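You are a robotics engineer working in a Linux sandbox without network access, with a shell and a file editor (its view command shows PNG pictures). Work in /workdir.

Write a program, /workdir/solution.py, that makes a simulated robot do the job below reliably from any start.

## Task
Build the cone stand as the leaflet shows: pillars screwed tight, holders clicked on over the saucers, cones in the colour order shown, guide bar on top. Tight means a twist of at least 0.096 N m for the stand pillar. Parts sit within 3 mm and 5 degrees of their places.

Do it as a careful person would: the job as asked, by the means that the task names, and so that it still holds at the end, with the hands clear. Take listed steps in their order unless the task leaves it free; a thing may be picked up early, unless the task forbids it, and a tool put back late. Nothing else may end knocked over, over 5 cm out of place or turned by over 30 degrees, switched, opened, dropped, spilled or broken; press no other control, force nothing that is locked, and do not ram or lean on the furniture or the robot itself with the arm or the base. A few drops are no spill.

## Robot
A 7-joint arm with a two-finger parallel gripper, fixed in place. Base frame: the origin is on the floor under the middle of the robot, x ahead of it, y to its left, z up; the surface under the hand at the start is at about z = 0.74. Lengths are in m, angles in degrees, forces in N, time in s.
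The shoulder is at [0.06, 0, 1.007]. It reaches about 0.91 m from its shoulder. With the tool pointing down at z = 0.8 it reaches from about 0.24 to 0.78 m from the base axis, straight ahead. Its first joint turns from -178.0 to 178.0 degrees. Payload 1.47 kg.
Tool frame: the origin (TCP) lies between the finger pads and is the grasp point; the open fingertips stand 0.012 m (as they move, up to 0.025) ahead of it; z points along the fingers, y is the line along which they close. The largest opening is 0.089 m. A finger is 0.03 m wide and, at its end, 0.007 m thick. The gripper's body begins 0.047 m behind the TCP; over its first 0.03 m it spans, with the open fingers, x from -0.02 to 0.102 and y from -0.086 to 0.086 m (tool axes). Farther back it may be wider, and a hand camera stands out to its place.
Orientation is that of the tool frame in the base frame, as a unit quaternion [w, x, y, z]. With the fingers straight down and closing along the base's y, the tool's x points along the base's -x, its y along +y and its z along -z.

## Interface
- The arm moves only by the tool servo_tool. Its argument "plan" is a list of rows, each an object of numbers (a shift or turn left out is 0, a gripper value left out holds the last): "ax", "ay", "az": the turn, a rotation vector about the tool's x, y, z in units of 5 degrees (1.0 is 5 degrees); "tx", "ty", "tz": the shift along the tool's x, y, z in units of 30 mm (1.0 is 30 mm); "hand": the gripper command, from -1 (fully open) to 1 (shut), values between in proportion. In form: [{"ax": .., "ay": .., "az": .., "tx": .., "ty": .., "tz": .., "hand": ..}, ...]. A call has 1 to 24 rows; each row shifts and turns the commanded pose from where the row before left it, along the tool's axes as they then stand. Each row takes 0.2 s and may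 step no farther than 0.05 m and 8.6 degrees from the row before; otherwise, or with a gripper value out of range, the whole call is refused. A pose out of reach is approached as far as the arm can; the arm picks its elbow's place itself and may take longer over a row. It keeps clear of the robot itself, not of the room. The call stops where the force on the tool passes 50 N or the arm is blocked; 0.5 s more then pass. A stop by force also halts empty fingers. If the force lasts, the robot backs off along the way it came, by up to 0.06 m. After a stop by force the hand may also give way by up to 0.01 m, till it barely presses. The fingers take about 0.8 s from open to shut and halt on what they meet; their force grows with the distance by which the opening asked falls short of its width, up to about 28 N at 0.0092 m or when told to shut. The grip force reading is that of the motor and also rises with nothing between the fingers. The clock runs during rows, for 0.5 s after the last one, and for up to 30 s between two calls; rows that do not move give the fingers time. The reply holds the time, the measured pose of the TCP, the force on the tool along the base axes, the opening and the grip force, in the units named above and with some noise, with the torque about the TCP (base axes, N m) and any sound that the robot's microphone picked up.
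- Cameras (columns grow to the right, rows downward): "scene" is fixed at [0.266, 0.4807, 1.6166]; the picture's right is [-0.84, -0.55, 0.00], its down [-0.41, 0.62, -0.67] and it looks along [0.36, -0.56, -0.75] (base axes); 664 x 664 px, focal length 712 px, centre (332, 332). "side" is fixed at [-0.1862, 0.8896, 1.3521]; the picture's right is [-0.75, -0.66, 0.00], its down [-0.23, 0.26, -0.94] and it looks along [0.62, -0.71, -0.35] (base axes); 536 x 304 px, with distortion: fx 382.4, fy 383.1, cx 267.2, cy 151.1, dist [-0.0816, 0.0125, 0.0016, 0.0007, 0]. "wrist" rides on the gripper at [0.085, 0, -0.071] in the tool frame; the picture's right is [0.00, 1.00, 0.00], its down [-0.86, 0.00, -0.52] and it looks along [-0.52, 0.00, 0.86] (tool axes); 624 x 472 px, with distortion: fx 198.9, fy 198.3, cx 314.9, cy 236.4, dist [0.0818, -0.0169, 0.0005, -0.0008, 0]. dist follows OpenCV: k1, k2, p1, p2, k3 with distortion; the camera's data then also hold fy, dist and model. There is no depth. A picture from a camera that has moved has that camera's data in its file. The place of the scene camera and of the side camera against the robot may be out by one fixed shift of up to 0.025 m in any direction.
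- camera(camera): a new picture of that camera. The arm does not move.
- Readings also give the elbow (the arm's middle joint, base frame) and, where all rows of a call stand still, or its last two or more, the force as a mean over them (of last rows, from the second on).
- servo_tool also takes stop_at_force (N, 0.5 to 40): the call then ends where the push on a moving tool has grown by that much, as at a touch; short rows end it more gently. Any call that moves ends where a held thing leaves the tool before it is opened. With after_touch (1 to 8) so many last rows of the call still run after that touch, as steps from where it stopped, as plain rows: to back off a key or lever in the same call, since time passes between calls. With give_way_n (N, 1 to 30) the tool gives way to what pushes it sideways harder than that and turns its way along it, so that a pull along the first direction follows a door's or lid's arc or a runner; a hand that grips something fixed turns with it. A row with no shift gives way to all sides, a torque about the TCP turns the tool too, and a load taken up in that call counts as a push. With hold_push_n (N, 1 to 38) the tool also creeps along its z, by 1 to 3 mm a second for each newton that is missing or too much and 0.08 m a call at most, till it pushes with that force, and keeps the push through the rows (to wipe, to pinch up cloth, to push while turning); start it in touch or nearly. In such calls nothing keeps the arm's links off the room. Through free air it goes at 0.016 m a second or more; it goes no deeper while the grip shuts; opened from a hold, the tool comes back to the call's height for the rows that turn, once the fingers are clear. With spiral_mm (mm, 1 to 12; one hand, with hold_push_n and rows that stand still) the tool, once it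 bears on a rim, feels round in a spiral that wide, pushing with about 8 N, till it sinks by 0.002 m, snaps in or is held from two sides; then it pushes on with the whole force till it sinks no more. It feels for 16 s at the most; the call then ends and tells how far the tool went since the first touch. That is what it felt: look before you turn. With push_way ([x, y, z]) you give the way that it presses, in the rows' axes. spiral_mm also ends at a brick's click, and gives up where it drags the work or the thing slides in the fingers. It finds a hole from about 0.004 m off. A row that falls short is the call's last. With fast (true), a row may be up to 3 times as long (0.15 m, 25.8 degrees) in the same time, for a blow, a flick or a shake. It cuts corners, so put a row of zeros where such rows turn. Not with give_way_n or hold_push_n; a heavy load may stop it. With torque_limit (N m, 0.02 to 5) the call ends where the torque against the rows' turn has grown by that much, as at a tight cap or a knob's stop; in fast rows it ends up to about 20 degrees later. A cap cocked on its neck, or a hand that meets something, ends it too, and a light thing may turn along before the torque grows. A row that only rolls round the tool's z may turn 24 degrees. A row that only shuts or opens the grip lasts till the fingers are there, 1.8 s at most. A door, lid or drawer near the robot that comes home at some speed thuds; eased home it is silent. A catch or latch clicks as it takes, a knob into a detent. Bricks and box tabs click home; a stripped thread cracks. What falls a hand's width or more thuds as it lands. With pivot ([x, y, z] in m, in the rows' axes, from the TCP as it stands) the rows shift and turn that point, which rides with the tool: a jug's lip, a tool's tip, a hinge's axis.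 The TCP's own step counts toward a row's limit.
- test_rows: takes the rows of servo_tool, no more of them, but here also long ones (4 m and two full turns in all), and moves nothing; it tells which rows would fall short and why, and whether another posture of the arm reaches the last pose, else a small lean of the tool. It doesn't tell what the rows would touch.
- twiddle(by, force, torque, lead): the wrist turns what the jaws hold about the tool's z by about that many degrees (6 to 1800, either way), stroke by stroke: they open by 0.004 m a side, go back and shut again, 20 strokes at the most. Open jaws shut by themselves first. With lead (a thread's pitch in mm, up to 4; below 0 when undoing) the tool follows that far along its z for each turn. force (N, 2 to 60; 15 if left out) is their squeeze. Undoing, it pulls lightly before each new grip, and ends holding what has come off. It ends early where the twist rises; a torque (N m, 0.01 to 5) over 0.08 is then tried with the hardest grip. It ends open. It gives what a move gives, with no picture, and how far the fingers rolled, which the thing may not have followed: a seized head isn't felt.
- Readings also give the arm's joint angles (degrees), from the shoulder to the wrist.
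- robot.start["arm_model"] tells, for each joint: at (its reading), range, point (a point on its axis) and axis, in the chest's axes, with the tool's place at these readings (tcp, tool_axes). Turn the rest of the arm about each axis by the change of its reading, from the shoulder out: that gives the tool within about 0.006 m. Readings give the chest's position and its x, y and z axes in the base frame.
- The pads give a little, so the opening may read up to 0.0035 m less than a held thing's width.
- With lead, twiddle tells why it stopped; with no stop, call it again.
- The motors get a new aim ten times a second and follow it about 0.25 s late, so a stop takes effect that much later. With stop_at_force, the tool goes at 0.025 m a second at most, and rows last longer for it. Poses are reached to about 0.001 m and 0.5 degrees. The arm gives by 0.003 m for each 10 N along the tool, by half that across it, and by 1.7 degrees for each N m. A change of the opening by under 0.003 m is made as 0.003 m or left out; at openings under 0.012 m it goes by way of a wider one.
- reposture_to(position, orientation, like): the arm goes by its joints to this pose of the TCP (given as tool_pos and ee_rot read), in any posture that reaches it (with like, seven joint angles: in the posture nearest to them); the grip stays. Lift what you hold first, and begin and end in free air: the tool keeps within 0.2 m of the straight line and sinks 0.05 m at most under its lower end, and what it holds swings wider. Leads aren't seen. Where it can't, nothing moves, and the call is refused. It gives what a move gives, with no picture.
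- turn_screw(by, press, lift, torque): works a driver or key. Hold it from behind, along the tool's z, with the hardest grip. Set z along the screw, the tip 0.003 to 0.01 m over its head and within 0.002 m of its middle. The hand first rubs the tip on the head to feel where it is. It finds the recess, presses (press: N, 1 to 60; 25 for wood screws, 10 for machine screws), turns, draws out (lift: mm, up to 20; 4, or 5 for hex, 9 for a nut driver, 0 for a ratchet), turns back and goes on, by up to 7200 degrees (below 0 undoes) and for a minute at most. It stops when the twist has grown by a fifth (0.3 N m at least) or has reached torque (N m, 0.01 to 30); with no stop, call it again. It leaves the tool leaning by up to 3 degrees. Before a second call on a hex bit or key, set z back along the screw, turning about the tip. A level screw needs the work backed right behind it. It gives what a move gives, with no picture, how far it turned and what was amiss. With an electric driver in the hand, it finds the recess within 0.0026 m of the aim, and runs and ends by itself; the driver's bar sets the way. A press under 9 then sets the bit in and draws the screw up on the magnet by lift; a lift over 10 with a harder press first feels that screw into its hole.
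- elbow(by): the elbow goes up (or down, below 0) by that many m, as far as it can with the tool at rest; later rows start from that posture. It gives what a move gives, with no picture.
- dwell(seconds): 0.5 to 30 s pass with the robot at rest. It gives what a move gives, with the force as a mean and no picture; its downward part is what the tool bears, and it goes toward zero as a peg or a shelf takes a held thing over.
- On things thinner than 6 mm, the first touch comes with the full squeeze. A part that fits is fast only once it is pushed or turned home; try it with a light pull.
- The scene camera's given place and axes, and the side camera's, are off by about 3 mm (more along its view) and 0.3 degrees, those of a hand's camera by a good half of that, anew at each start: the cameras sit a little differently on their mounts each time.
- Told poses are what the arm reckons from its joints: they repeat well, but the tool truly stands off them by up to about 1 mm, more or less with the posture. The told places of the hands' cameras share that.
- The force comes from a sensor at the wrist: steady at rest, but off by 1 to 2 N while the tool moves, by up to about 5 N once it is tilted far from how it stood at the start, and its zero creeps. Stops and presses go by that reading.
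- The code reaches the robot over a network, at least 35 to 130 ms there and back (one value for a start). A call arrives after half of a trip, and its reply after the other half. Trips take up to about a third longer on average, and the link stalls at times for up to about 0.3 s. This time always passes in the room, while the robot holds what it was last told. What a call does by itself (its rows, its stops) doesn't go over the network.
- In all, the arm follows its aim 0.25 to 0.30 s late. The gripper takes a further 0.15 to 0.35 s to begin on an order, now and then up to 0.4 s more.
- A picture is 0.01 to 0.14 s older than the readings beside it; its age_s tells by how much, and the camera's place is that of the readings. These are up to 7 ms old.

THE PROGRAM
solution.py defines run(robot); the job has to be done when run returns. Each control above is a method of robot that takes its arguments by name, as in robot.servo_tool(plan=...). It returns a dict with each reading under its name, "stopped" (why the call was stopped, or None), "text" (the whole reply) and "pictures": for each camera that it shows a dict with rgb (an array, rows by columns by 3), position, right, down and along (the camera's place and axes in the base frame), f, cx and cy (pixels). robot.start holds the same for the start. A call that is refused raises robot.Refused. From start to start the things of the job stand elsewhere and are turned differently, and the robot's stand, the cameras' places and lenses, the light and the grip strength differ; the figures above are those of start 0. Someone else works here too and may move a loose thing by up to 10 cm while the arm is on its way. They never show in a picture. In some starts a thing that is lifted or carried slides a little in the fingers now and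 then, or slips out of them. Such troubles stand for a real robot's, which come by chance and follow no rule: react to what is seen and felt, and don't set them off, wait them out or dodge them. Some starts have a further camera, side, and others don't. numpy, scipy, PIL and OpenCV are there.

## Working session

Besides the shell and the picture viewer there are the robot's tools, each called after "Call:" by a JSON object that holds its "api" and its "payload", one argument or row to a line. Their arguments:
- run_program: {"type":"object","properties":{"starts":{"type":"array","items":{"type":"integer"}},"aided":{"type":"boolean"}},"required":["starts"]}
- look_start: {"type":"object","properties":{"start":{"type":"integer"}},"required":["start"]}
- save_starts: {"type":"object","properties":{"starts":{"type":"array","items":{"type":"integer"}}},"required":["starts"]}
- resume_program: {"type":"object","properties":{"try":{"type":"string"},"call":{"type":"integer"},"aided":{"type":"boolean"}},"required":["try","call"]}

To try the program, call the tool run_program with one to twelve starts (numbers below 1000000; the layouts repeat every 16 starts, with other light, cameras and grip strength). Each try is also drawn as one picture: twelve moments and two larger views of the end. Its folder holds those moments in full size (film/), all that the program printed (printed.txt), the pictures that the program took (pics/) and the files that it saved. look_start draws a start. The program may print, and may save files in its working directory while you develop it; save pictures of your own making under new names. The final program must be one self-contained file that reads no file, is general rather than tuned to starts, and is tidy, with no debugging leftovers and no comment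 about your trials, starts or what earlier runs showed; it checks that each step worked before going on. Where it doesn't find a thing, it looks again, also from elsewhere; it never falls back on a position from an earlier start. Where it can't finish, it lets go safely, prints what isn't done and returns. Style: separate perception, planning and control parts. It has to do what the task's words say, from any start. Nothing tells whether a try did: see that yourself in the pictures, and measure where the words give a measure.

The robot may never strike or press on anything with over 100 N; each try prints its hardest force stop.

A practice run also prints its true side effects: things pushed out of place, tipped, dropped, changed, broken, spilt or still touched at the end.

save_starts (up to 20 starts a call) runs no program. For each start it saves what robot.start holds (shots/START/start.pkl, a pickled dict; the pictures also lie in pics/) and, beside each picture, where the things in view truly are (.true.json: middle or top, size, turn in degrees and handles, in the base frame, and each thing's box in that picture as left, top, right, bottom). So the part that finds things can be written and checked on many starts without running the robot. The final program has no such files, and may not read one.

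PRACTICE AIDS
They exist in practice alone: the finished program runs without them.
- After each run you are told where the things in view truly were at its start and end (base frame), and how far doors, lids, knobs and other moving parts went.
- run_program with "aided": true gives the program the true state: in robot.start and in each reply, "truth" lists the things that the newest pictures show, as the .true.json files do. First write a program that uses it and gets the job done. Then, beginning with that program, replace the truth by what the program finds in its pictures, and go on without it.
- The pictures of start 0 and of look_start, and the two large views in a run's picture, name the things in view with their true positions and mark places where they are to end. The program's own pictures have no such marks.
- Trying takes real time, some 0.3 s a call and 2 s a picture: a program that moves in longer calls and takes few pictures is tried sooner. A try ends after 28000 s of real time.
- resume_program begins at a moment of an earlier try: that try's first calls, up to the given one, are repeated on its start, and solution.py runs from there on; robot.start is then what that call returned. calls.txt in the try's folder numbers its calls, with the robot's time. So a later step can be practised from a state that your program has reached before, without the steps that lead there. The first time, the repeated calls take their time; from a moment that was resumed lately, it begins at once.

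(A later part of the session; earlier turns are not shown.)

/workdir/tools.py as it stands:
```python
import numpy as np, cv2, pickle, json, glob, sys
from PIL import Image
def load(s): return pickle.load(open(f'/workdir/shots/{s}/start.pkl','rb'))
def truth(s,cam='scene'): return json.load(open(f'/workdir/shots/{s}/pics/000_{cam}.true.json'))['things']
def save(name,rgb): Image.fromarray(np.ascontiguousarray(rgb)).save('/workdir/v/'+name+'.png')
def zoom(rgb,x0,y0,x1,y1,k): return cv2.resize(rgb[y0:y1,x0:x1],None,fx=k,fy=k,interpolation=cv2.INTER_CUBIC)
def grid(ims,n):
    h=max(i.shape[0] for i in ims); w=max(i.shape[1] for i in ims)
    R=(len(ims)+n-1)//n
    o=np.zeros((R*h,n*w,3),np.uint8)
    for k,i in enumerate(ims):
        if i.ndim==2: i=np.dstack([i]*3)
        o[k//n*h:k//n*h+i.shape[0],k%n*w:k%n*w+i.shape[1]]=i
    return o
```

View /workdir/v/a.png

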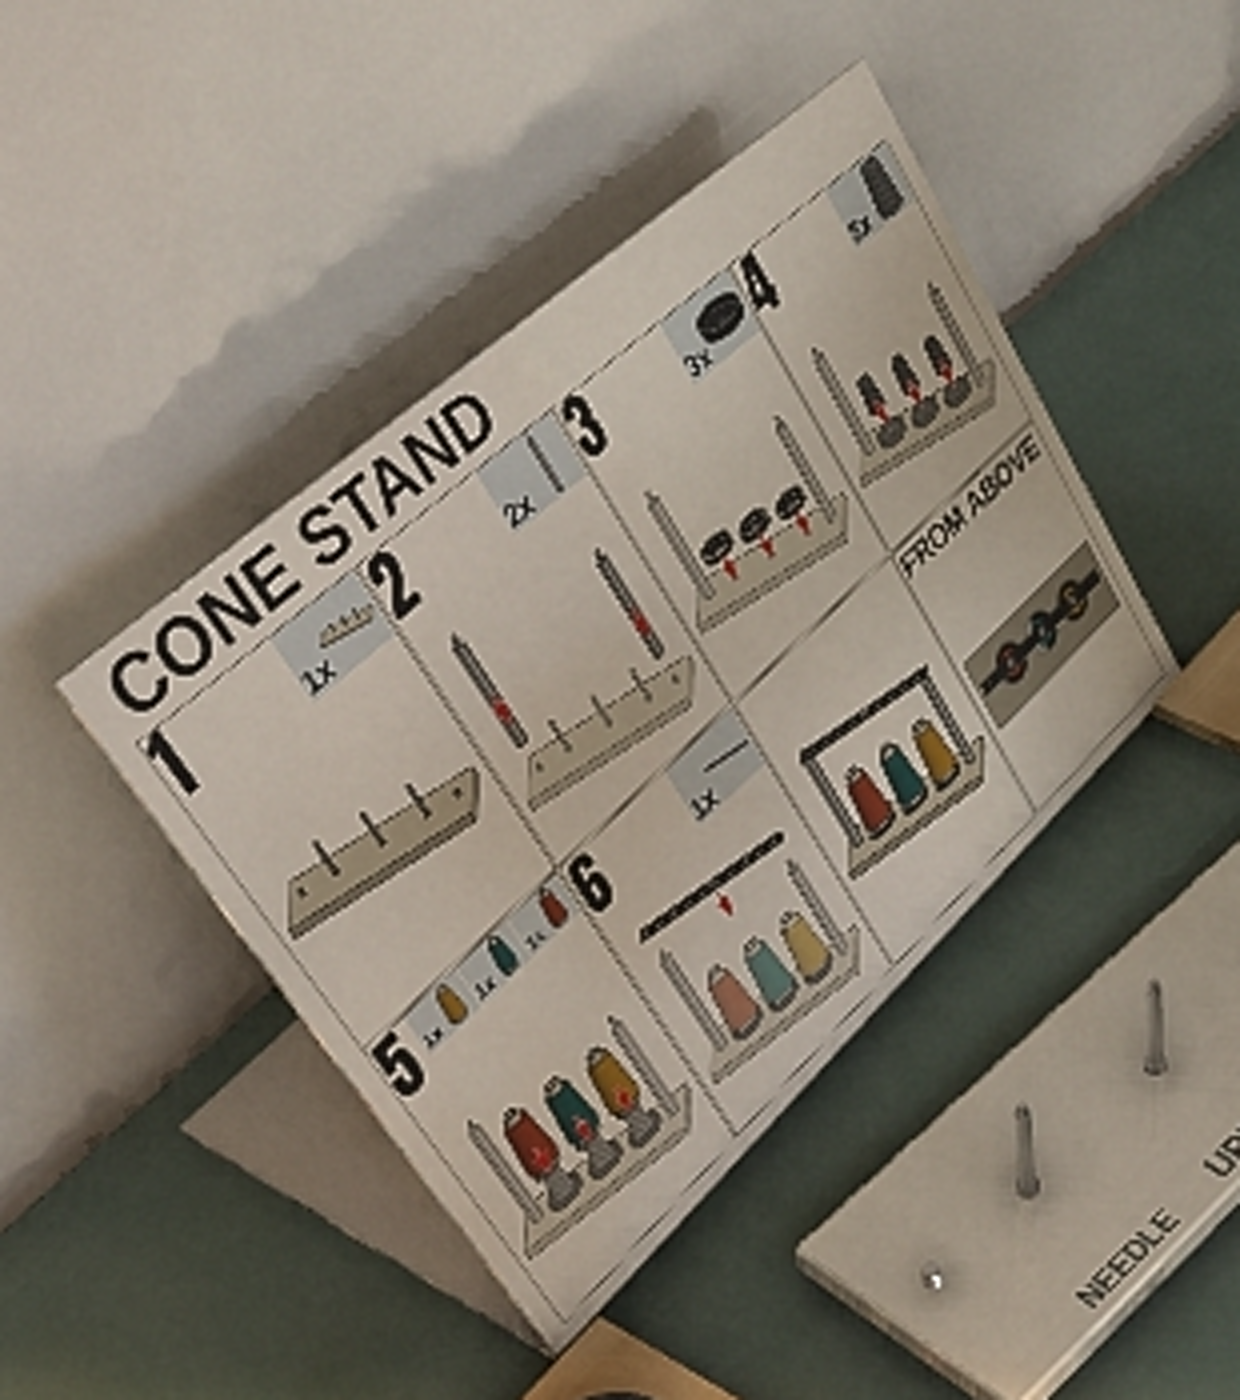

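View /workdir/v/g0.png

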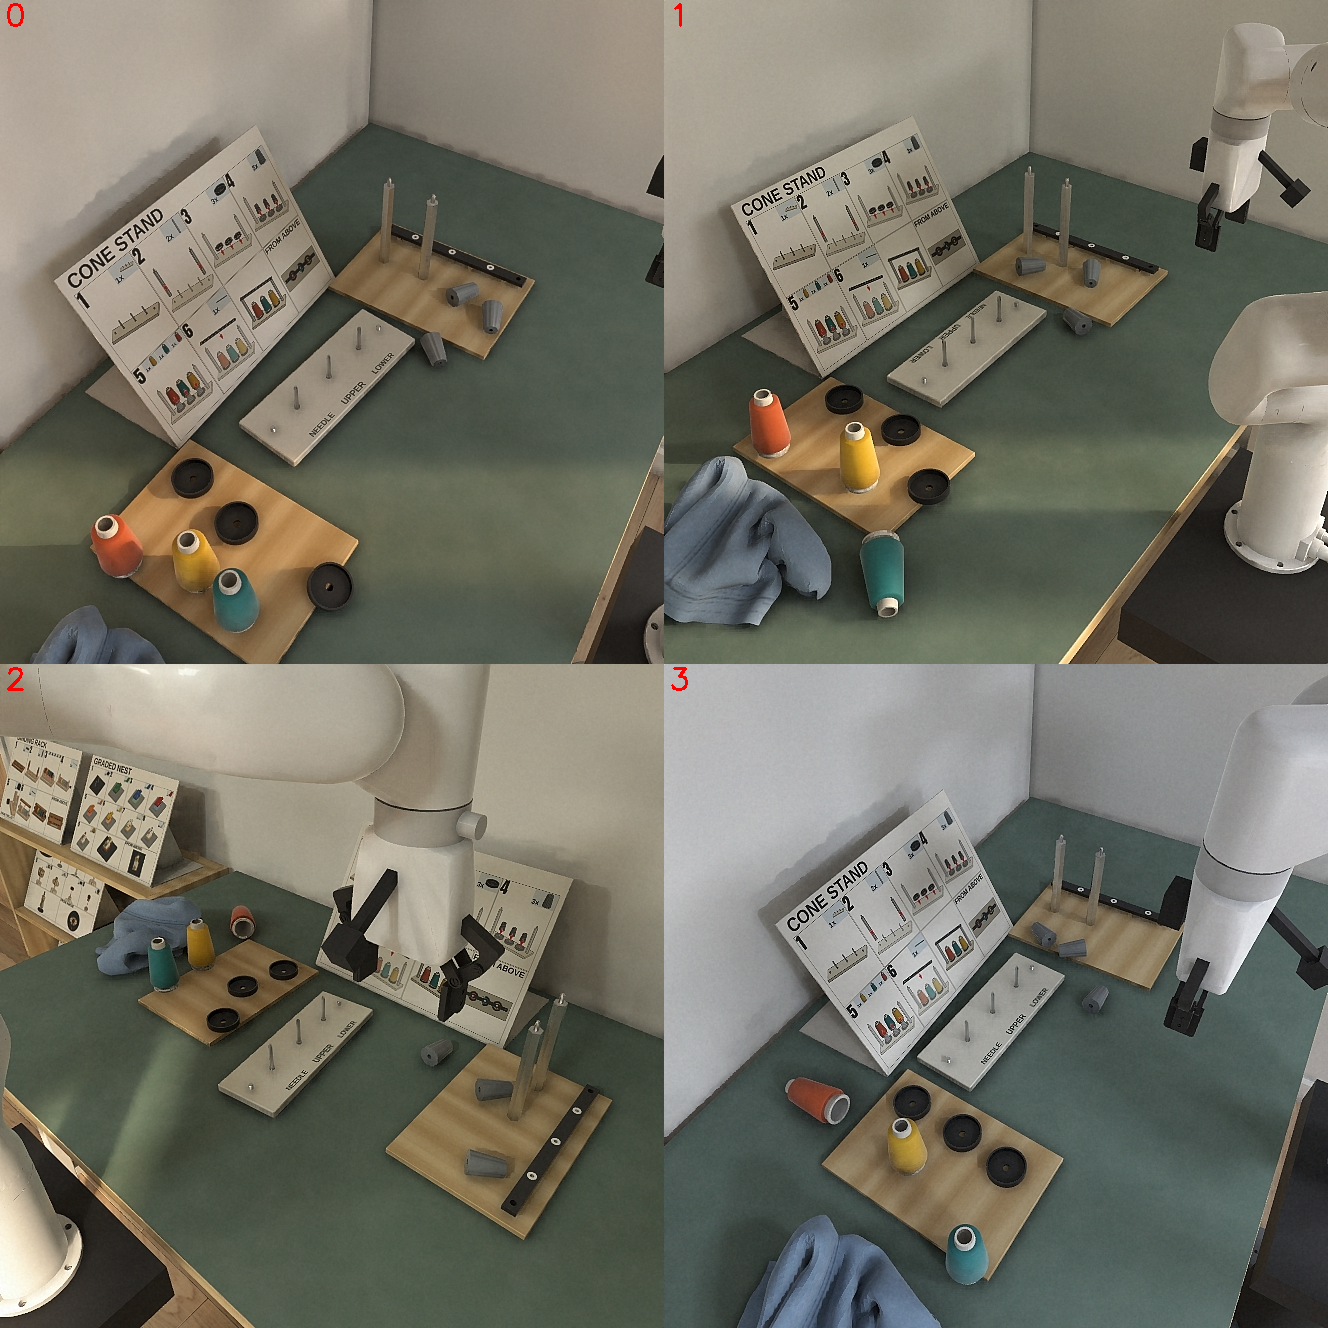

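View /workdir/v/g1.png

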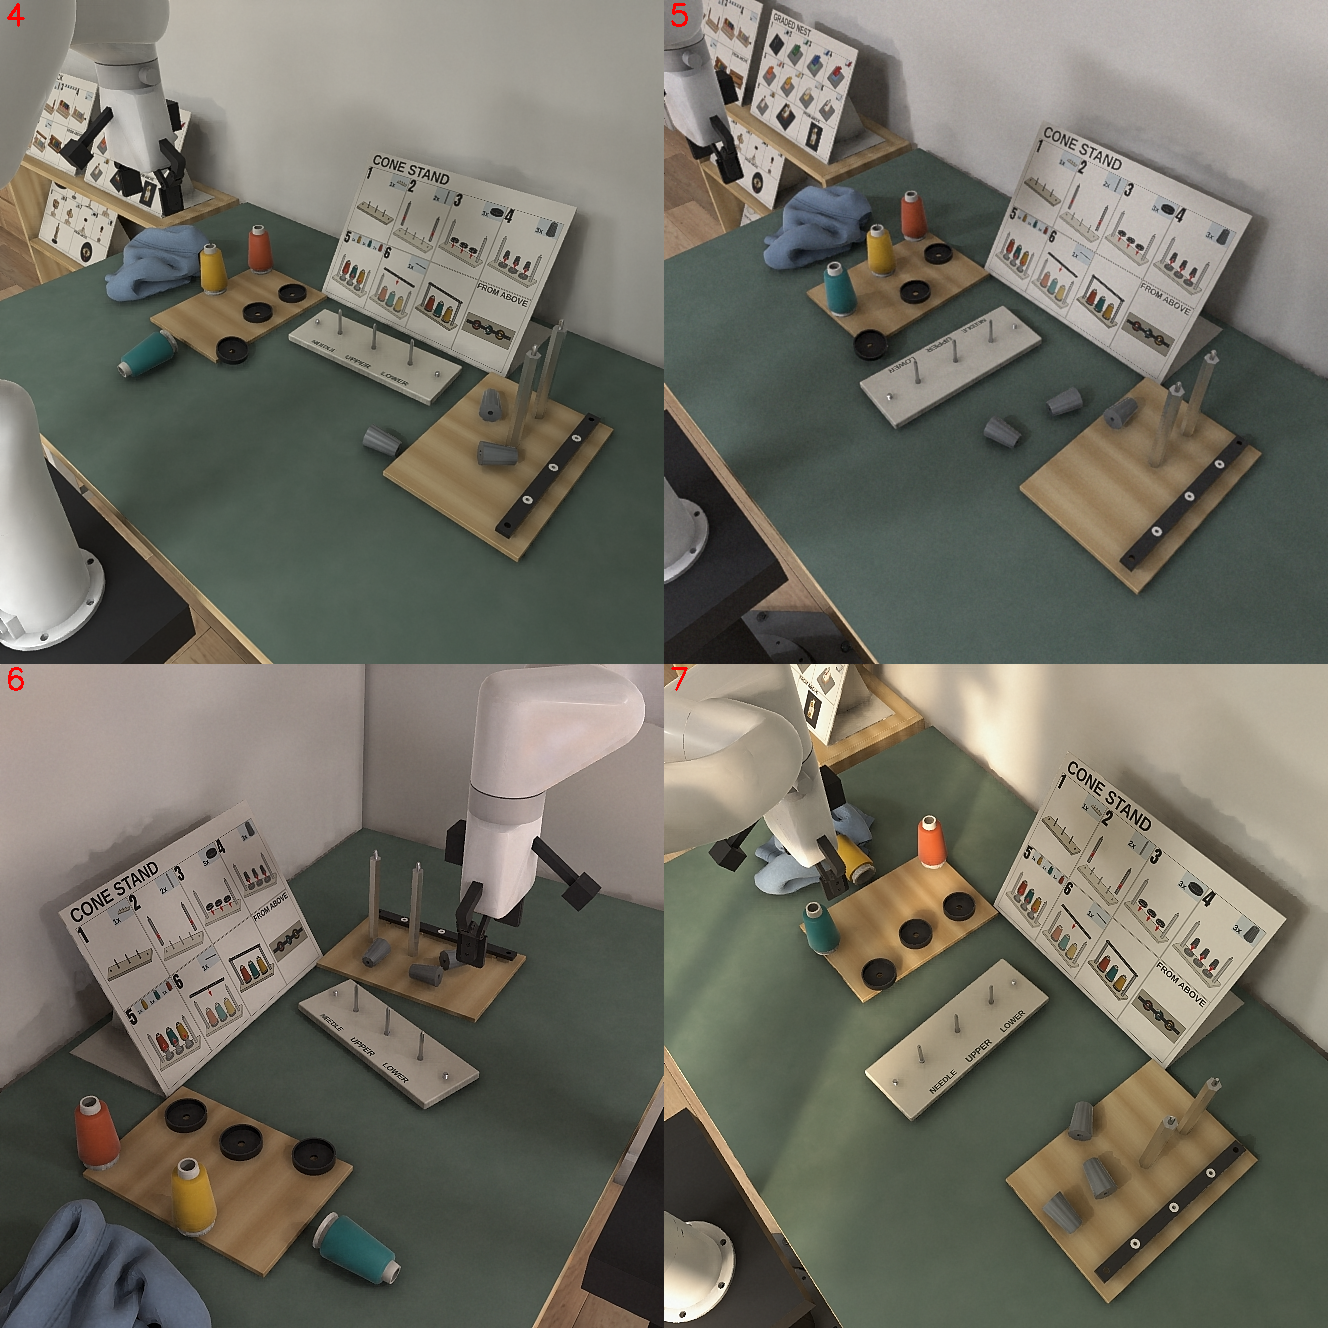

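View /workdir/v/g2.png

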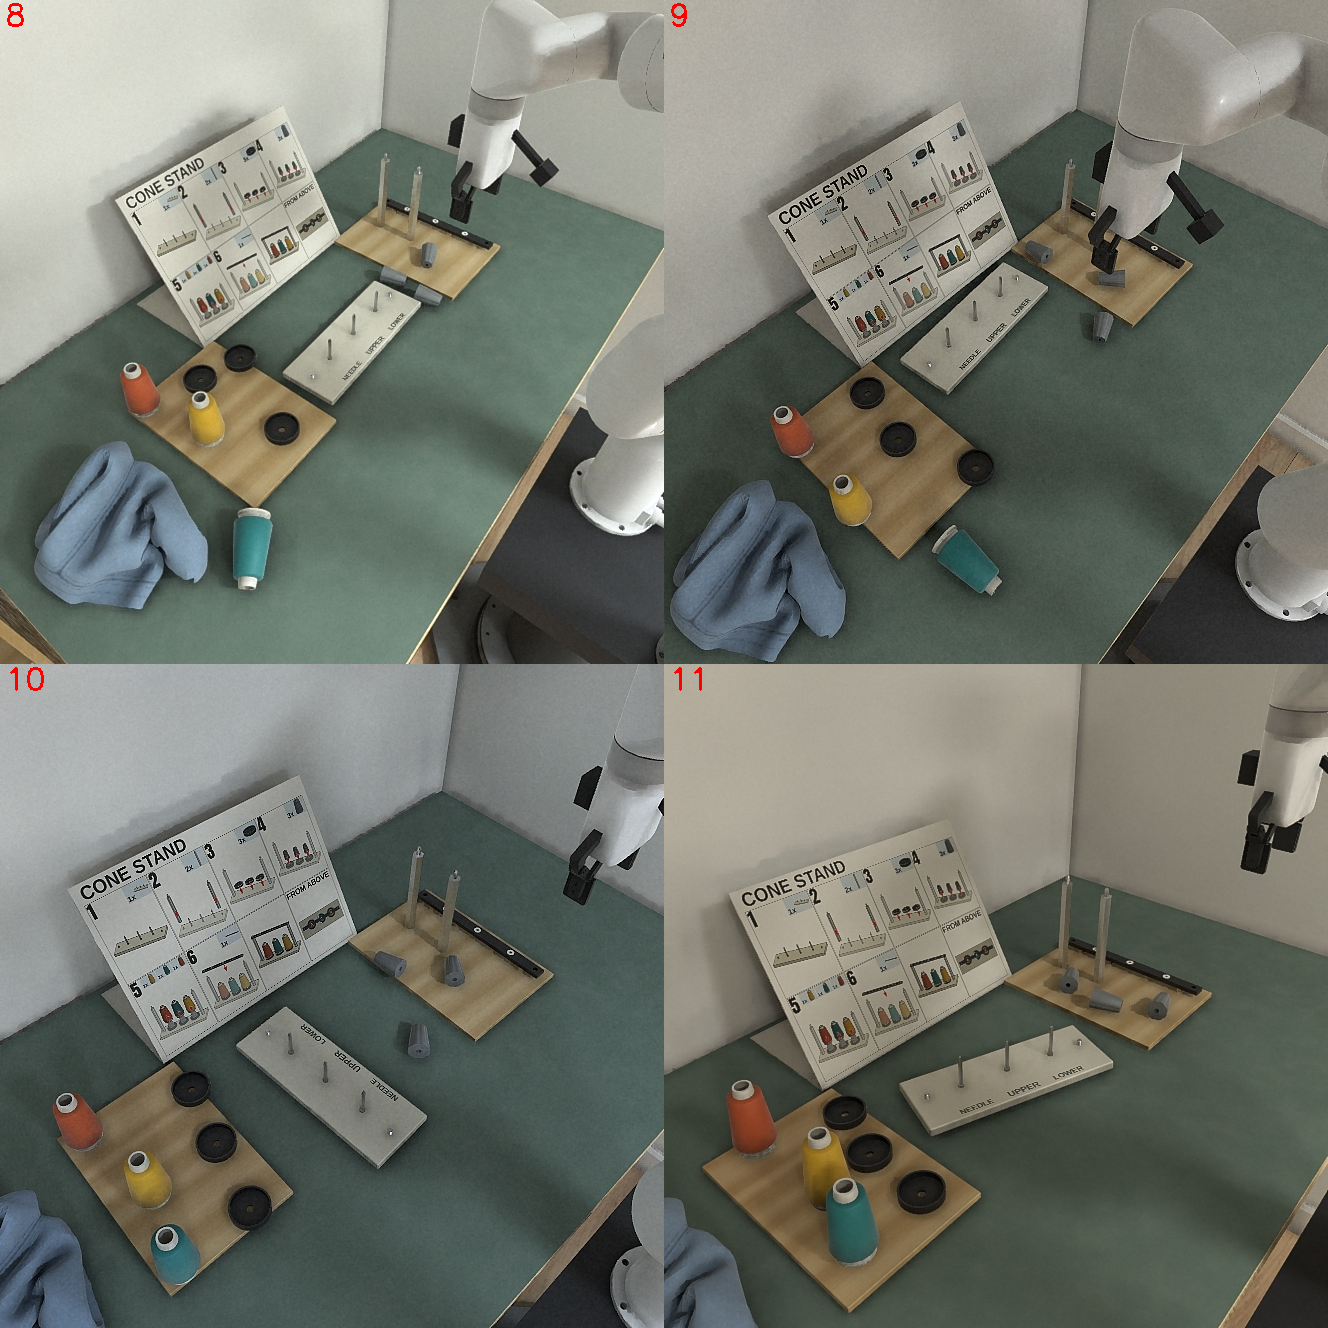

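View /workdir/v/g3.png

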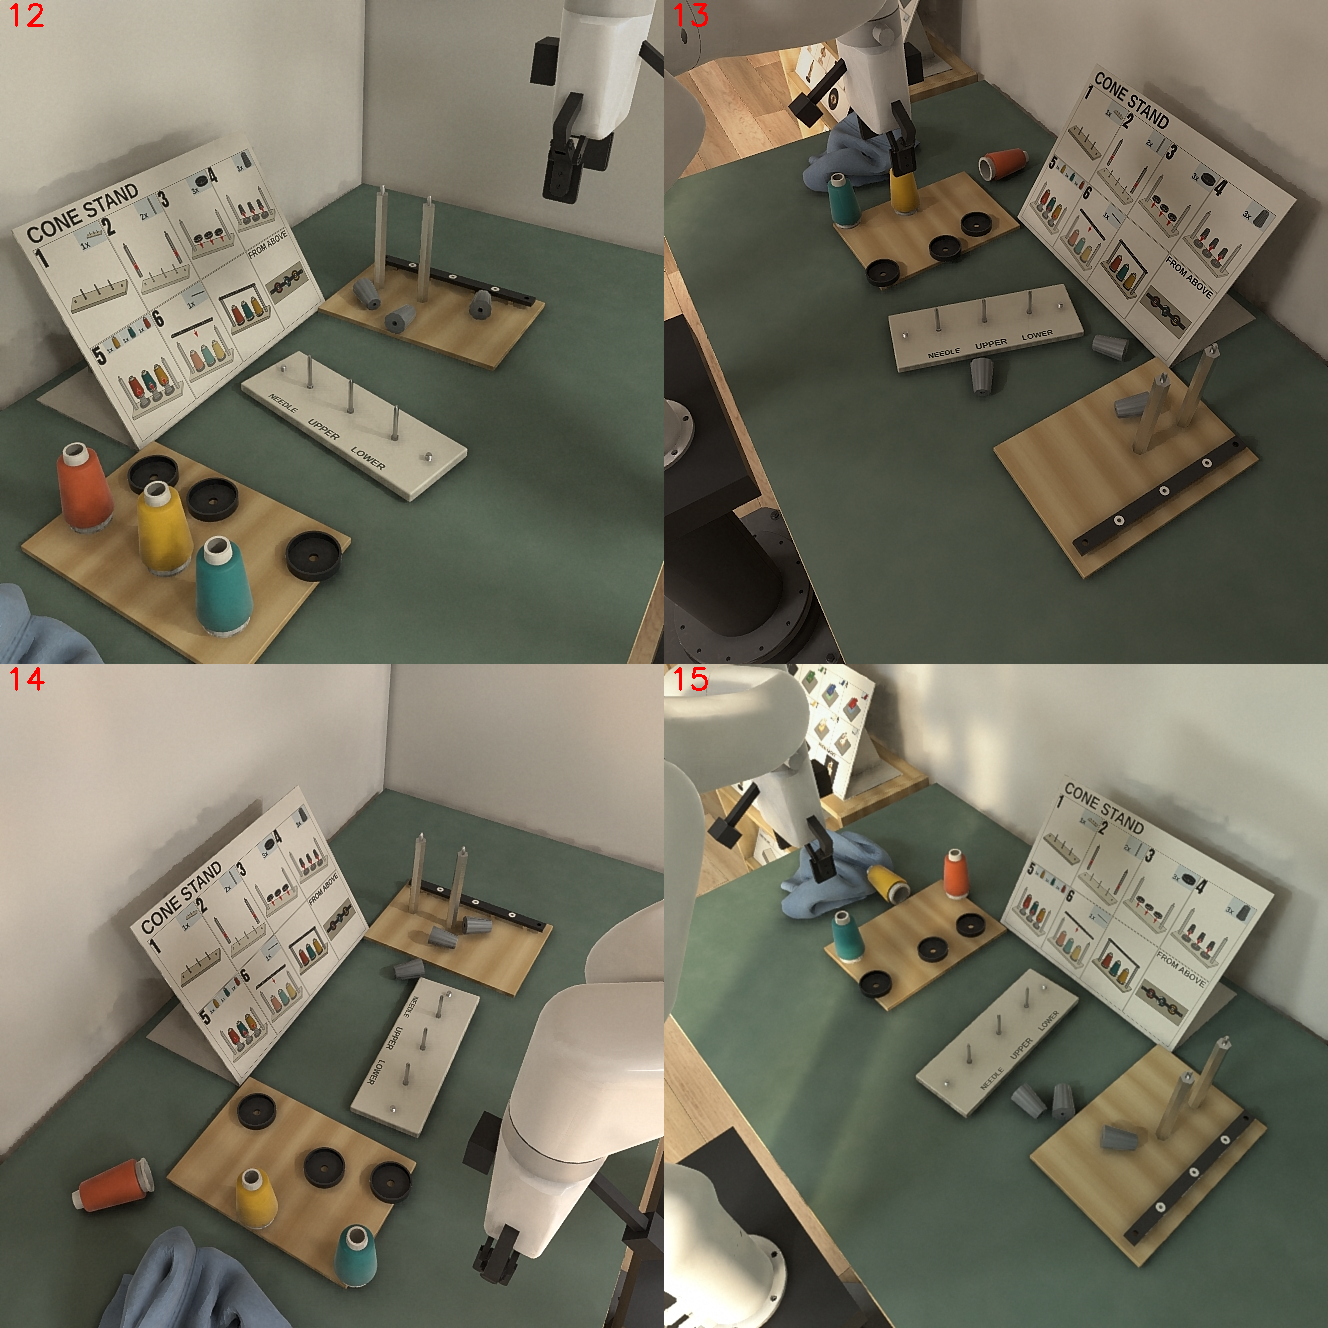

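```bash
cd /workdir; python3 -c "
from tools import *
for k in range(16):
    T={}
    for c in ['scene','wrist','side']:
        for t in truth(k,c): T[(t['name'],tuple(t['centre']))]=t
    print('--',k)
    sh={'cone stand base':'B','cone saucer':'S','overlocker cone':'C','thread guide bar':'G','stand pillar':'P','cone holder':'H','pillar parts board':'b'}
    for n in sh:
        print('  ',sh[n],' | '.join('%.3f %.3f %.3f y%d t%d'%(*t['centre'],t['yaw'],t['tilt']) for t in T.values() if t['name']==n))
    print([t['name'] for t in T.values() if t['name'] not in sh])
"
```

```text
-- 0
   B 0.646 -0.101 0.774 y-96 t0
   S 0.468 0.174 0.754 y-169 t17 | 0.619 0.170 0.755 y-109 t0 | 0.712 0.150 0.755 y90 t0
   C 0.711 0.288 0.799 y-75 t0 | 0.546 0.261 0.799 y91 t0 | 0.617 0.250 0.799 y90 t0
   G 0.617 -0.455 0.761 y0 t0
   P 0.637 -0.385 0.839 y90 t0 | 0.717 -0.385 0.839 y90 t0
   H 0.554 -0.373 0.764 y-87 t96 | 0.489 -0.345 0.764 y-175 t96 | 0.538 -0.239 0.755 y45 t96
   b 0.617 -0.380 0.749 y-90 t0
[]
-- 1
   B 0.625 -0.085 0.774 y91 t0
   S 0.469 0.210 0.755 y-62 t0 | 0.575 0.147 0.755 y91 t0 | 0.690 0.146 0.755 y-60 t0
   C 0.704 0.279 0.799 y50 t0 | 0.413 0.362 0.763 y43 t96 | 0.555 0.254 0.799 y173 t0
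   G 0.617 -0.455 0.761 y0 t0
   P 0.637 -0.385 0.839 y90 t0 | 0.717 -0.385 0.839 y90 t0
   H 0.670 -0.328 0.764 y-124 t96 | 0.517 -0.242 0.755 y60 t96 | 0.564 -0.367 0.764 y120 t96
   b 0.617 -0.380 0.749 y-90 t0
[]
-- 2
   B 0.550 0.010 0.774 y8 t0
   S 0.509 0.160 0.755 y-123 t0 | 0.603 0.211 0.755 y-102 t0 | 0.694 0.191 0.755 y91 t0
   C 0.773 0.396 0.763 y115 t96 | 0.514 0.333 0.799 y38 t0 | 0.608 0.336 0.799 y41 t0
   G 0.617 -0.405 0.761 y0 t0
   P 0.637 -0.335 0.839 y90 t0 | 0.717 -0.335 0.839 y90 t0
   H 0.686 -0.174 0.755 y92 t96 | 0.519 -0.351 0.764 y-143 t96 | 0.655 -0.292 0.764 y-98 t96
   b 0.617 -0.330 0.749 y-90 t0
[]
-- 3
   B 0.679 0.025 0.774 y-94 t0
   S 0.519 0.264 0.755 y-175 t0 | 0.602 0.250 0.755 y87 t0 | 0.697 0.246 0.755 y87 t0
   C 0.830 0.318 0.763 y65 t96 | 0.496 0.404 0.799 y131 t0 | 0.647 0.324 0.799 y-15 t0
   G 0.617 -0.355 0.761 y0 t0
   P 0.637 -0.285 0.839 y90 t0 | 0.717 -0.285 0.839 y90 t0
   H 0.700 -0.194 0.764 y-30 t96 | 0.540 -0.099 0.755 y-159 t96 | 0.630 -0.182 0.764 y35 t96
   b 
[]
-- 4
   B 0.671 0.009 0.774 y-86 t0
   S 0.506 0.194 0.754 y-98 t16 | 0.617 0.250 0.755 y90 t0 | 0.712 0.250 0.755 y90 t0
   C 0.744 0.378 0.799 y120 t0 | 0.389 0.284 0.763 y94 t96 | 0.623 0.386 0.799 y-103 t0
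   G 0.617 -0.355 0.761 y0 t0
   P 0.637 -0.285 0.839 y90 t0 | 0.717 -0.285 0.839 y90 t0
   H 0.507 -0.144 0.755 y-16 t96 | 0.588 -0.286 0.764 y-51 t96 | 0.677 -0.223 0.764 y28 t96
   b 
['cone parts board']
-- 5
   B 0.556 -0.030 0.774 y175 t0
   S 0.475 0.096 0.754 y56 t16 | 0.617 0.150 0.755 y90 t0 | 0.723 0.209 0.755 y61 t0
   C 0.734 0.297 0.799 y-2 t0 | 0.497 0.210 0.799 y-18 t0 | 0.617 0.250 0.799 y90 t0
   G 0.617 -0.455 0.761 y0 t0
   P 0.637 -0.385 0.839 y90 t0 | 0.717 -0.385 0.839 y90 t0
   H 0.668 -0.298 0.764 y-66 t96 | 0.511 -0.197 0.755 y-163 t96 | 0.620 -0.220 0.755 y66 t96
   b 
['blue sample shorts', 'cone parts board']
-- 6
   B 0.568 0.001 0.774 y161 t0
   S 0.521 0.269 0.755 y107 t0 | 0.617 0.300 0.755 y90 t0 | 0.712 0.300 0.755 y90 t0
   C 0.760 0.417 0.799 y159 t0 | 0.389 0.374 0.763 y-91 t96 | 0.587 0.433 0.799 y72 t0
   G 0.624 -0.298 0.761 y1 t0
   P 0.643 -0.228 0.839 y91 t0 | 0.723 -0.227 0.839 y91 t0
   H 0.563 -0.237 0.764 y-124 t96 | 0.588 -0.168 0.764 y3 t96 | 0.688 -0.174 0.764 y90 t96
   b 
[]
-- 7
   B 0.557 0.049 0.774 y5 t0
   S 0.521 0.221 0.755 y158 t0 | 0.617 0.250 0.755 y90 t0 | 0.712 0.250 0.755 y90 t0
   C 0.746 0.373 0.799 y-123 t0 | 0.487 0.335 0.799 y-132 t0 | 0.618 0.456 0.775 y4 t76
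   G 0.617 -0.355 0.761 y0 t0
   P 0.637 -0.285 0.839 y90 t0 | 0.717 -0.285 0.839 y90 t0
   H 0.495 -0.266 0.764 y-87 t96 | 0.606 -0.183 0.764 y39 t96 | 0.566 -0.259 0.764 y73 t96
   b 
['cone parts board']
-- 8
   B 0.557 -0.019 0.774 y-88 t0
   S 0.529 0.222 0.755 y170 t0 | 0.688 0.154 0.755 y1 t0 | 0.709 0.232 0.755 y-81 t0
   C 0.744 0.326 0.799 y-64 t0 | 0.428 0.403 0.763 y33 t96 | 0.617 0.300 0.799 y90 t0
   G 0.617 -0.405 0.761 y0 t0
   P 0.637 -0.335 0.839 y90 t0 | 0.717 -0.335 0.839 y90 t0
   H 0.592 -0.199 0.755 y116 t96 | 0.504 -0.192 0.755 y103 t96 | 0.565 -0.289 0.764 y115 t96
   b 0.617 -0.330 0.749 y-90 t0
[]
-- 9
   B 0.681 -0.037 0.774 y-85 t0
   S 0.484 0.176 0.755 y108 t0 | 0.609 0.224 0.755 y178 t0 | 0.712 0.200 0.755 y90 t0
   C 0.722 0.335 0.799 y69 t0 | 0.389 0.288 0.763 y-88 t96 | 0.571 0.345 0.799 y26 t0
   G 0.617 -0.405 0.761 y0 t0
   P 0.637 -0.335 0.839 y90 t0 | 0.717 -0.335 0.839 y90 t0
   H 0.558 -0.281 0.764 y36 t96 | 0.502 -0.176 0.755 y49 t96 | 0.711 -0.244 0.764 y-4 t96
   b 
[]
-- 10
   B 0.572 0.096 0.774 y4 t0
   S 0.491 0.309 0.755 y-58 t0 | 0.599 0.285 0.755 y93 t0 | 0.697 0.260 0.755 y49 t0
   C 0.736 0.417 0.799 y123 t0 | 0.493 0.420 0.799 y82 t0 | 0.598 0.392 0.799 y-71 t0
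   G 0.620 -0.312 0.761 y0 t0
   P 0.641 -0.242 0.839 y90 t0 | 0.721 -0.242 0.839 y90 t0
   H 0.529 -0.060 0.755 y-47 t96 | 0.587 -0.207 0.764 y-44 t96 | 0.672 -0.137 0.764 y7 t96
   b 0.620 -0.237 0.749 y-90 t0
[]
-- 11
   B 0.589 0.012 0.774 y-110 t0
   S 0.522 0.250 0.755 y90 t0 | 0.617 0.250 0.755 y90 t0 | 0.700 0.224 0.755 y-108 t0
   C 0.741 0.334 0.799 y-41 t0 | 0.522 0.350 0.799 y90 t0 | 0.604 0.322 0.799 y-84 t0
   G 0.620 -0.365 0.761 y0 t0
   P 0.640 -0.295 0.839 y90 t0 | 0.720 -0.296 0.839 y90 t0
   H 0.508 -0.280 0.764 y-75 t96 | 0.580 -0.228 0.764 y-161 t96 | 0.669 -0.247 0.764 y-62 t96
   b 0.620 -0.290 0.749 y-90 t0
[]
-- 12
   B 0.581 0.082 0.774 y168 t0
   S 0.489 0.297 0.755 y-44 t0 | 0.629 0.292 0.755 y121 t0 | 0.712 0.300 0.755 y90 t0
   C 0.728 0.382 0.799 y-142 t0 | 0.522 0.400 0.799 y90 t0 | 0.617 0.378 0.799 y-1 t0
   G 0.617 -0.305 0.761 y0 t0
   P 0.637 -0.235 0.839 y90 t0 | 0.717 -0.235 0.839 y90 t0
   H 0.628 -0.149 0.764 y-88 t96 | 0.704 -0.178 0.764 y143 t96 | 0.543 -0.253 0.764 y-72 t96
   b 
[]
-- 13
   B 0.572 -0.081 0.774 y-18 t0
   S 0.482 0.112 0.755 y66 t0 | 0.603 0.108 0.755 y179 t0 | 0.683 0.134 0.755 y-85 t0
   C 0.825 0.255 0.763 y66 t96 | 0.488 0.277 0.799 y104 t0 | 0.597 0.252 0.799 y-125 t0
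   G 0.617 -0.455 0.761 y0 t0
   P 0.637 -0.385 0.839 y90 t0 | 0.717 -0.385 0.839 y90 t0
   H 0.666 -0.333 0.764 y-118 t96 | 0.513 -0.170 0.755 y136 t96 | 0.712 -0.224 0.755 y40 t96
   b 
['cone parts board', 'cone stand leaflet']
-- 14
   B 0.556 -0.032 0.774 y95 t0
   S 0.488 0.199 0.755 y17 t0 | 0.578 0.227 0.755 y45 t0 | 0.712 0.200 0.755 y90 t0
   C 0.807 0.403 0.763 y-36 t96 | 0.474 0.324 0.799 y-159 t0 | 0.622 0.326 0.799 y2 t0
   G 0.617 -0.405 0.761 y0 t0
   P 0.637 -0.335 0.839 y90 t0 | 0.717 -0.335 0.839 y90 t0
   H 0.627 -0.278 0.764 y-93 t96 | 0.587 -0.344 0.764 y-78 t96 | 0.650 -0.180 0.755 y140 t96
   b 
['cone parts board', 'blue sample shorts']
-- 15
   B 0.578 0.061 0.774 y8 t0
   S 0.485 0.293 0.755 y66 t0 | 0.614 0.292 0.755 y91 t0 | 0.709 0.293 0.755 y91 t0
   C 0.755 0.390 0.799 y164 t0 | 0.496 0.388 0.799 y-138 t0 | 0.653 0.493 0.768 y179 t89
   G 0.617 -0.305 0.761 y0 t0
   P 0.637 -0.235 0.839 y90 t0 | 0.717 -0.235 0.839 y90 t0
   H 0.566 -0.096 0.755 y141 t96 | 0.577 -0.200 0.764 y-126 t96 | 0.526 -0.065 0.755 y-14 t96
   b 
['cone parts board', 'blue sample shorts']
```

Call:
{"api": "look_start", "payload": {
  "start": 17
}}

```text
clock: 0.0
tool_pos: [0.3929, 0.0666, 1.0929]
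ee_rot: [0.0, 0.0, 1.0, 0.0]
force: [0.0, 0.0, 0.0]
wrist_torque: [0.0, 0.0, 0.0]
width: 0.0888
grasp_force: 0.0
joint angles: [83.0, -46.9, -45.0, 119.3, -31.4, 96.6, -135.3]
elbow: [0.074, -0.1922, 1.234]
chest position: [0.0001, -0.0001, 1.007]
chest axes: [[1.0, 0.0004, 0.0], [-0.0004, 1.0, 0.0], [0.0, 0.0, 1.0]]
pictures: runs/002_start17/pics/000_scene.png, runs/002_start17/pics/000_wrist.png, runs/002_start17/pics/000_side.png
```

Call:
{"api": "save_starts", "payload": {
  "starts": [16,17,18,19,20,21,22,23,24,25,26,27,28,29,30,31]
}}

```text
shots/16: start.pkl, pics/000_scene.true.json, pics/000_wrist.true.json, pics/000_side.true.json
shots/17: start.pkl, pics/000_scene.true.json, pics/000_wrist.true.json, pics/000_side.true.json
shots/18: start.pkl, pics/000_scene.true.json, pics/000_wrist.true.json, pics/000_side.true.json
shots/19: start.pkl, pics/000_scene.true.json, pics/000_wrist.true.json, pics/000_side.true.json
shots/20: start.pkl, pics/000_scene.true.json, pics/000_wrist.true.json, pics/000_side.true.json
shots/21: start.pkl, pics/000_scene.true.json, pics/000_wrist.true.json, pics/000_side.true.json
shots/22: start.pkl, pics/000_scene.true.json, pics/000_wrist.true.json, pics/000_side.true.json
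shots/23: start.pkl, pics/000_scene.true.json, pics/000_wrist.true.json, pics/000_side.true.json
shots/24: start.pkl, pics/000_scene.true.json, pics/000_wrist.true.json, pics/000_side.true.json
shots/25: start.pkl, pics/000_scene.true.json, pics/000_wrist.true.json, pics/000_side.true.json
shots/26: start.pkl, pics/000_scene.true.json, pics/000_wrist.true.json, pics/000_side.true.json
shots/27: start.pkl, pics/000_scene.true.json, pics/000_wrist.true.json, pics/000_side.true.json
shots/28: start.pkl, pics/000_scene.true.json, pics/000_wrist.true.json, pics/000_side.true.json
shots/29: start.pkl, pics/000_scene.true.json, pics/000_wrist.true.json, pics/000_side.true.json
shots/30: start.pkl, pics/000_scene.true.json, pics/000_wrist.true.json, pics/000_side.true.json
shots/31: start.pkl, pics/000_scene.true.json, pics/000_wrist.true.json, pics/000_side.true.json
```

```bash
cd /workdir; python3 -c "
from tools import *
def allt(k):
    T={}
    for c in ['scene','wrist','side']:
        try:
            for t in truth(k,c): T[(t['name'],tuple(t['centre']))]=t
        except Exception as e: print(k,c,'none')
    return T
for k in range(16):
    a=allt(k);b=allt(k+16)
    print(k,[x for x in a if x not in b],[x for x in b if x not in a])
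S={}
for k in range(32):
    for t in allt(k).values():
        if t['name'] in('cone stand leaflet','cone parts board','blue sample shorts'): print(k,t['name'],t['centre'],t['size'],t['yaw'],t['foot_top_z'])
"; python3 -c "
from tools import *
# rectify leaflet roughly
import itertools
ims=[]
for k,q in ((12,[(13,229),(249,137),(329,296),(142,449)]),(5,[(379,121),(588,215),(505,382),(322,275)])):
    im=load(k)['pictures']['scene']['rgb']
    H=cv2.getPerspectiveTransform(np.float32(q),np.float32([(0,0),(1000,0),(1000,660),(0,660)]))
    ims.append(cv2.warpPerspective(im,H,(1000,660),flags=cv2.INTER_CUBIC))
save('a',grid(ims,1))
"
```

```text
0 [('pillar parts board', (0.617, -0.38, 0.749))] [('cone parts board', (0.617, 0.2, 0.744))]
1 [('pillar parts board', (0.617, -0.38, 0.749))] [('cone parts board', (0.608, 0.213, 0.744))]
2 [('cone stand base', (0.55, 0.01, 0.774)), ('cone saucer', (0.509, 0.16, 0.755)), ('overlocker cone', (0.773, 0.396, 0.763)), ('cone saucer', (0.603, 0.211, 0.755)), ('overlocker cone', (0.608, 0.336, 0.799)), ('cone holder', (0.655, -0.292, 0.764)), ('pillar parts board', (0.617, -0.33, 0.749))] [('cone stand base', (0.55, 0.011, 0.774)), ('cone saucer', (0.509, 0.161, 0.755)), ('overlocker cone', (0.773, 0.397, 0.763)), ('cone saucer', (0.603, 0.212, 0.755)), ('overlocker cone', (0.608, 0.337, 0.799)), ('cone holder', (0.656, -0.292, 0.764)), ('cone parts board', (0.598, 0.239, 0.744))]
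3 [('cone stand base', (0.679, 0.025, 0.774)), ('cone saucer', (0.602, 0.25, 0.755)), ('overlocker cone', (0.496, 0.404, 0.799)), ('cone saucer', (0.697, 0.246, 0.755)), ('cone holder', (0.54, -0.099, 0.755))] [('cone stand base', (0.679, 0.024, 0.774)), ('cone saucer', (0.603, 0.25, 0.755)), ('overlocker cone', (0.497, 0.404, 0.799)), ('cone saucer', (0.697, 0.245, 0.755)), ('cone holder', (0.54, -0.1, 0.755)), ('pillar parts board', (0.617, -0.28, 0.749))]
4 [('cone saucer', (0.506, 0.194, 0.754)), ('cone parts board', (0.617, 0.3, 0.744))] [('cone saucer', (0.506, 0.195, 0.754))]
5 [('blue sample shorts', (0.599, 0.443, 0.771))] []
6 [] [('pillar parts board', (0.623, -0.223, 0.749))]
7 [] [('cone stand leaflet', (0.862, 0.011, 0.873))]
8 [] []
9 [('cone stand base', (0.681, -0.037, 0.774)), ('overlocker cone', (0.389, 0.288, 0.763)), ('cone holder', (0.711, -0.244, 0.764))] [('cone stand base', (0.681, -0.036, 0.774)), ('overlocker cone', (0.389, 0.289, 0.763)), ('cone holder', (0.711, -0.243, 0.764))]
10 [('cone stand base', (0.572, 0.096, 0.774)), ('thread guide bar', (0.62, -0.312, 0.761)), ('stand pillar', (0.641, -0.242, 0.839)), ('pillar parts board', (0.62, -0.237, 0.749))] [('cone stand base', (0.572, 0.097, 0.774)), ('thread guide bar', (0.62, -0.311, 0.761)), ('stand pillar', (0.641, -0.241, 0.839)), ('cone parts board', (0.617, 0.35, 0.744)), ('blue sample shorts', (0.599, 0.593, 0.771))]
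11 [] []
12 [] [('pillar parts board', (0.617, -0.23, 0.749))]
13 [('cone stand leaflet', (0.862, -0.089, 0.873))] [('blue sample shorts', (0.599, 0.443, 0.771))]
14 [('blue sample shorts', (0.599, 0.493, 0.771))] [('blue sample shorts', (0.6, 0.493, 0.771))]
15 [('overlocker cone', (0.755, 0.39, 0.799)), ('overlocker cone', (0.496, 0.388, 0.799)), ('cone saucer', (0.709, 0.293, 0.755)), ('blue sample shorts', (0.602, 0.593, 0.767))] [('overlocker cone', (0.755, 0.391, 0.799)), ('overlocker cone', (0.496, 0.389, 0.799)), ('cone saucer', (0.709, 0.294, 0.755))]
4 cone parts board [0.617, 0.3, 0.744] [0.2, 0.29, 0.009] -90.0 [0.74, 0.749]Traceback (most recent call last):
  File "<string>", line 16, in <module>
    if t['name'] in('cone stand leaflet','cone parts board','blue sample shorts'): print(k,t['name'],t['centre'],t['size'],t['yaw'],t['foot_top_z'])
                                                                                                                 ~^^^^^^^^
KeyError: 'size'
```

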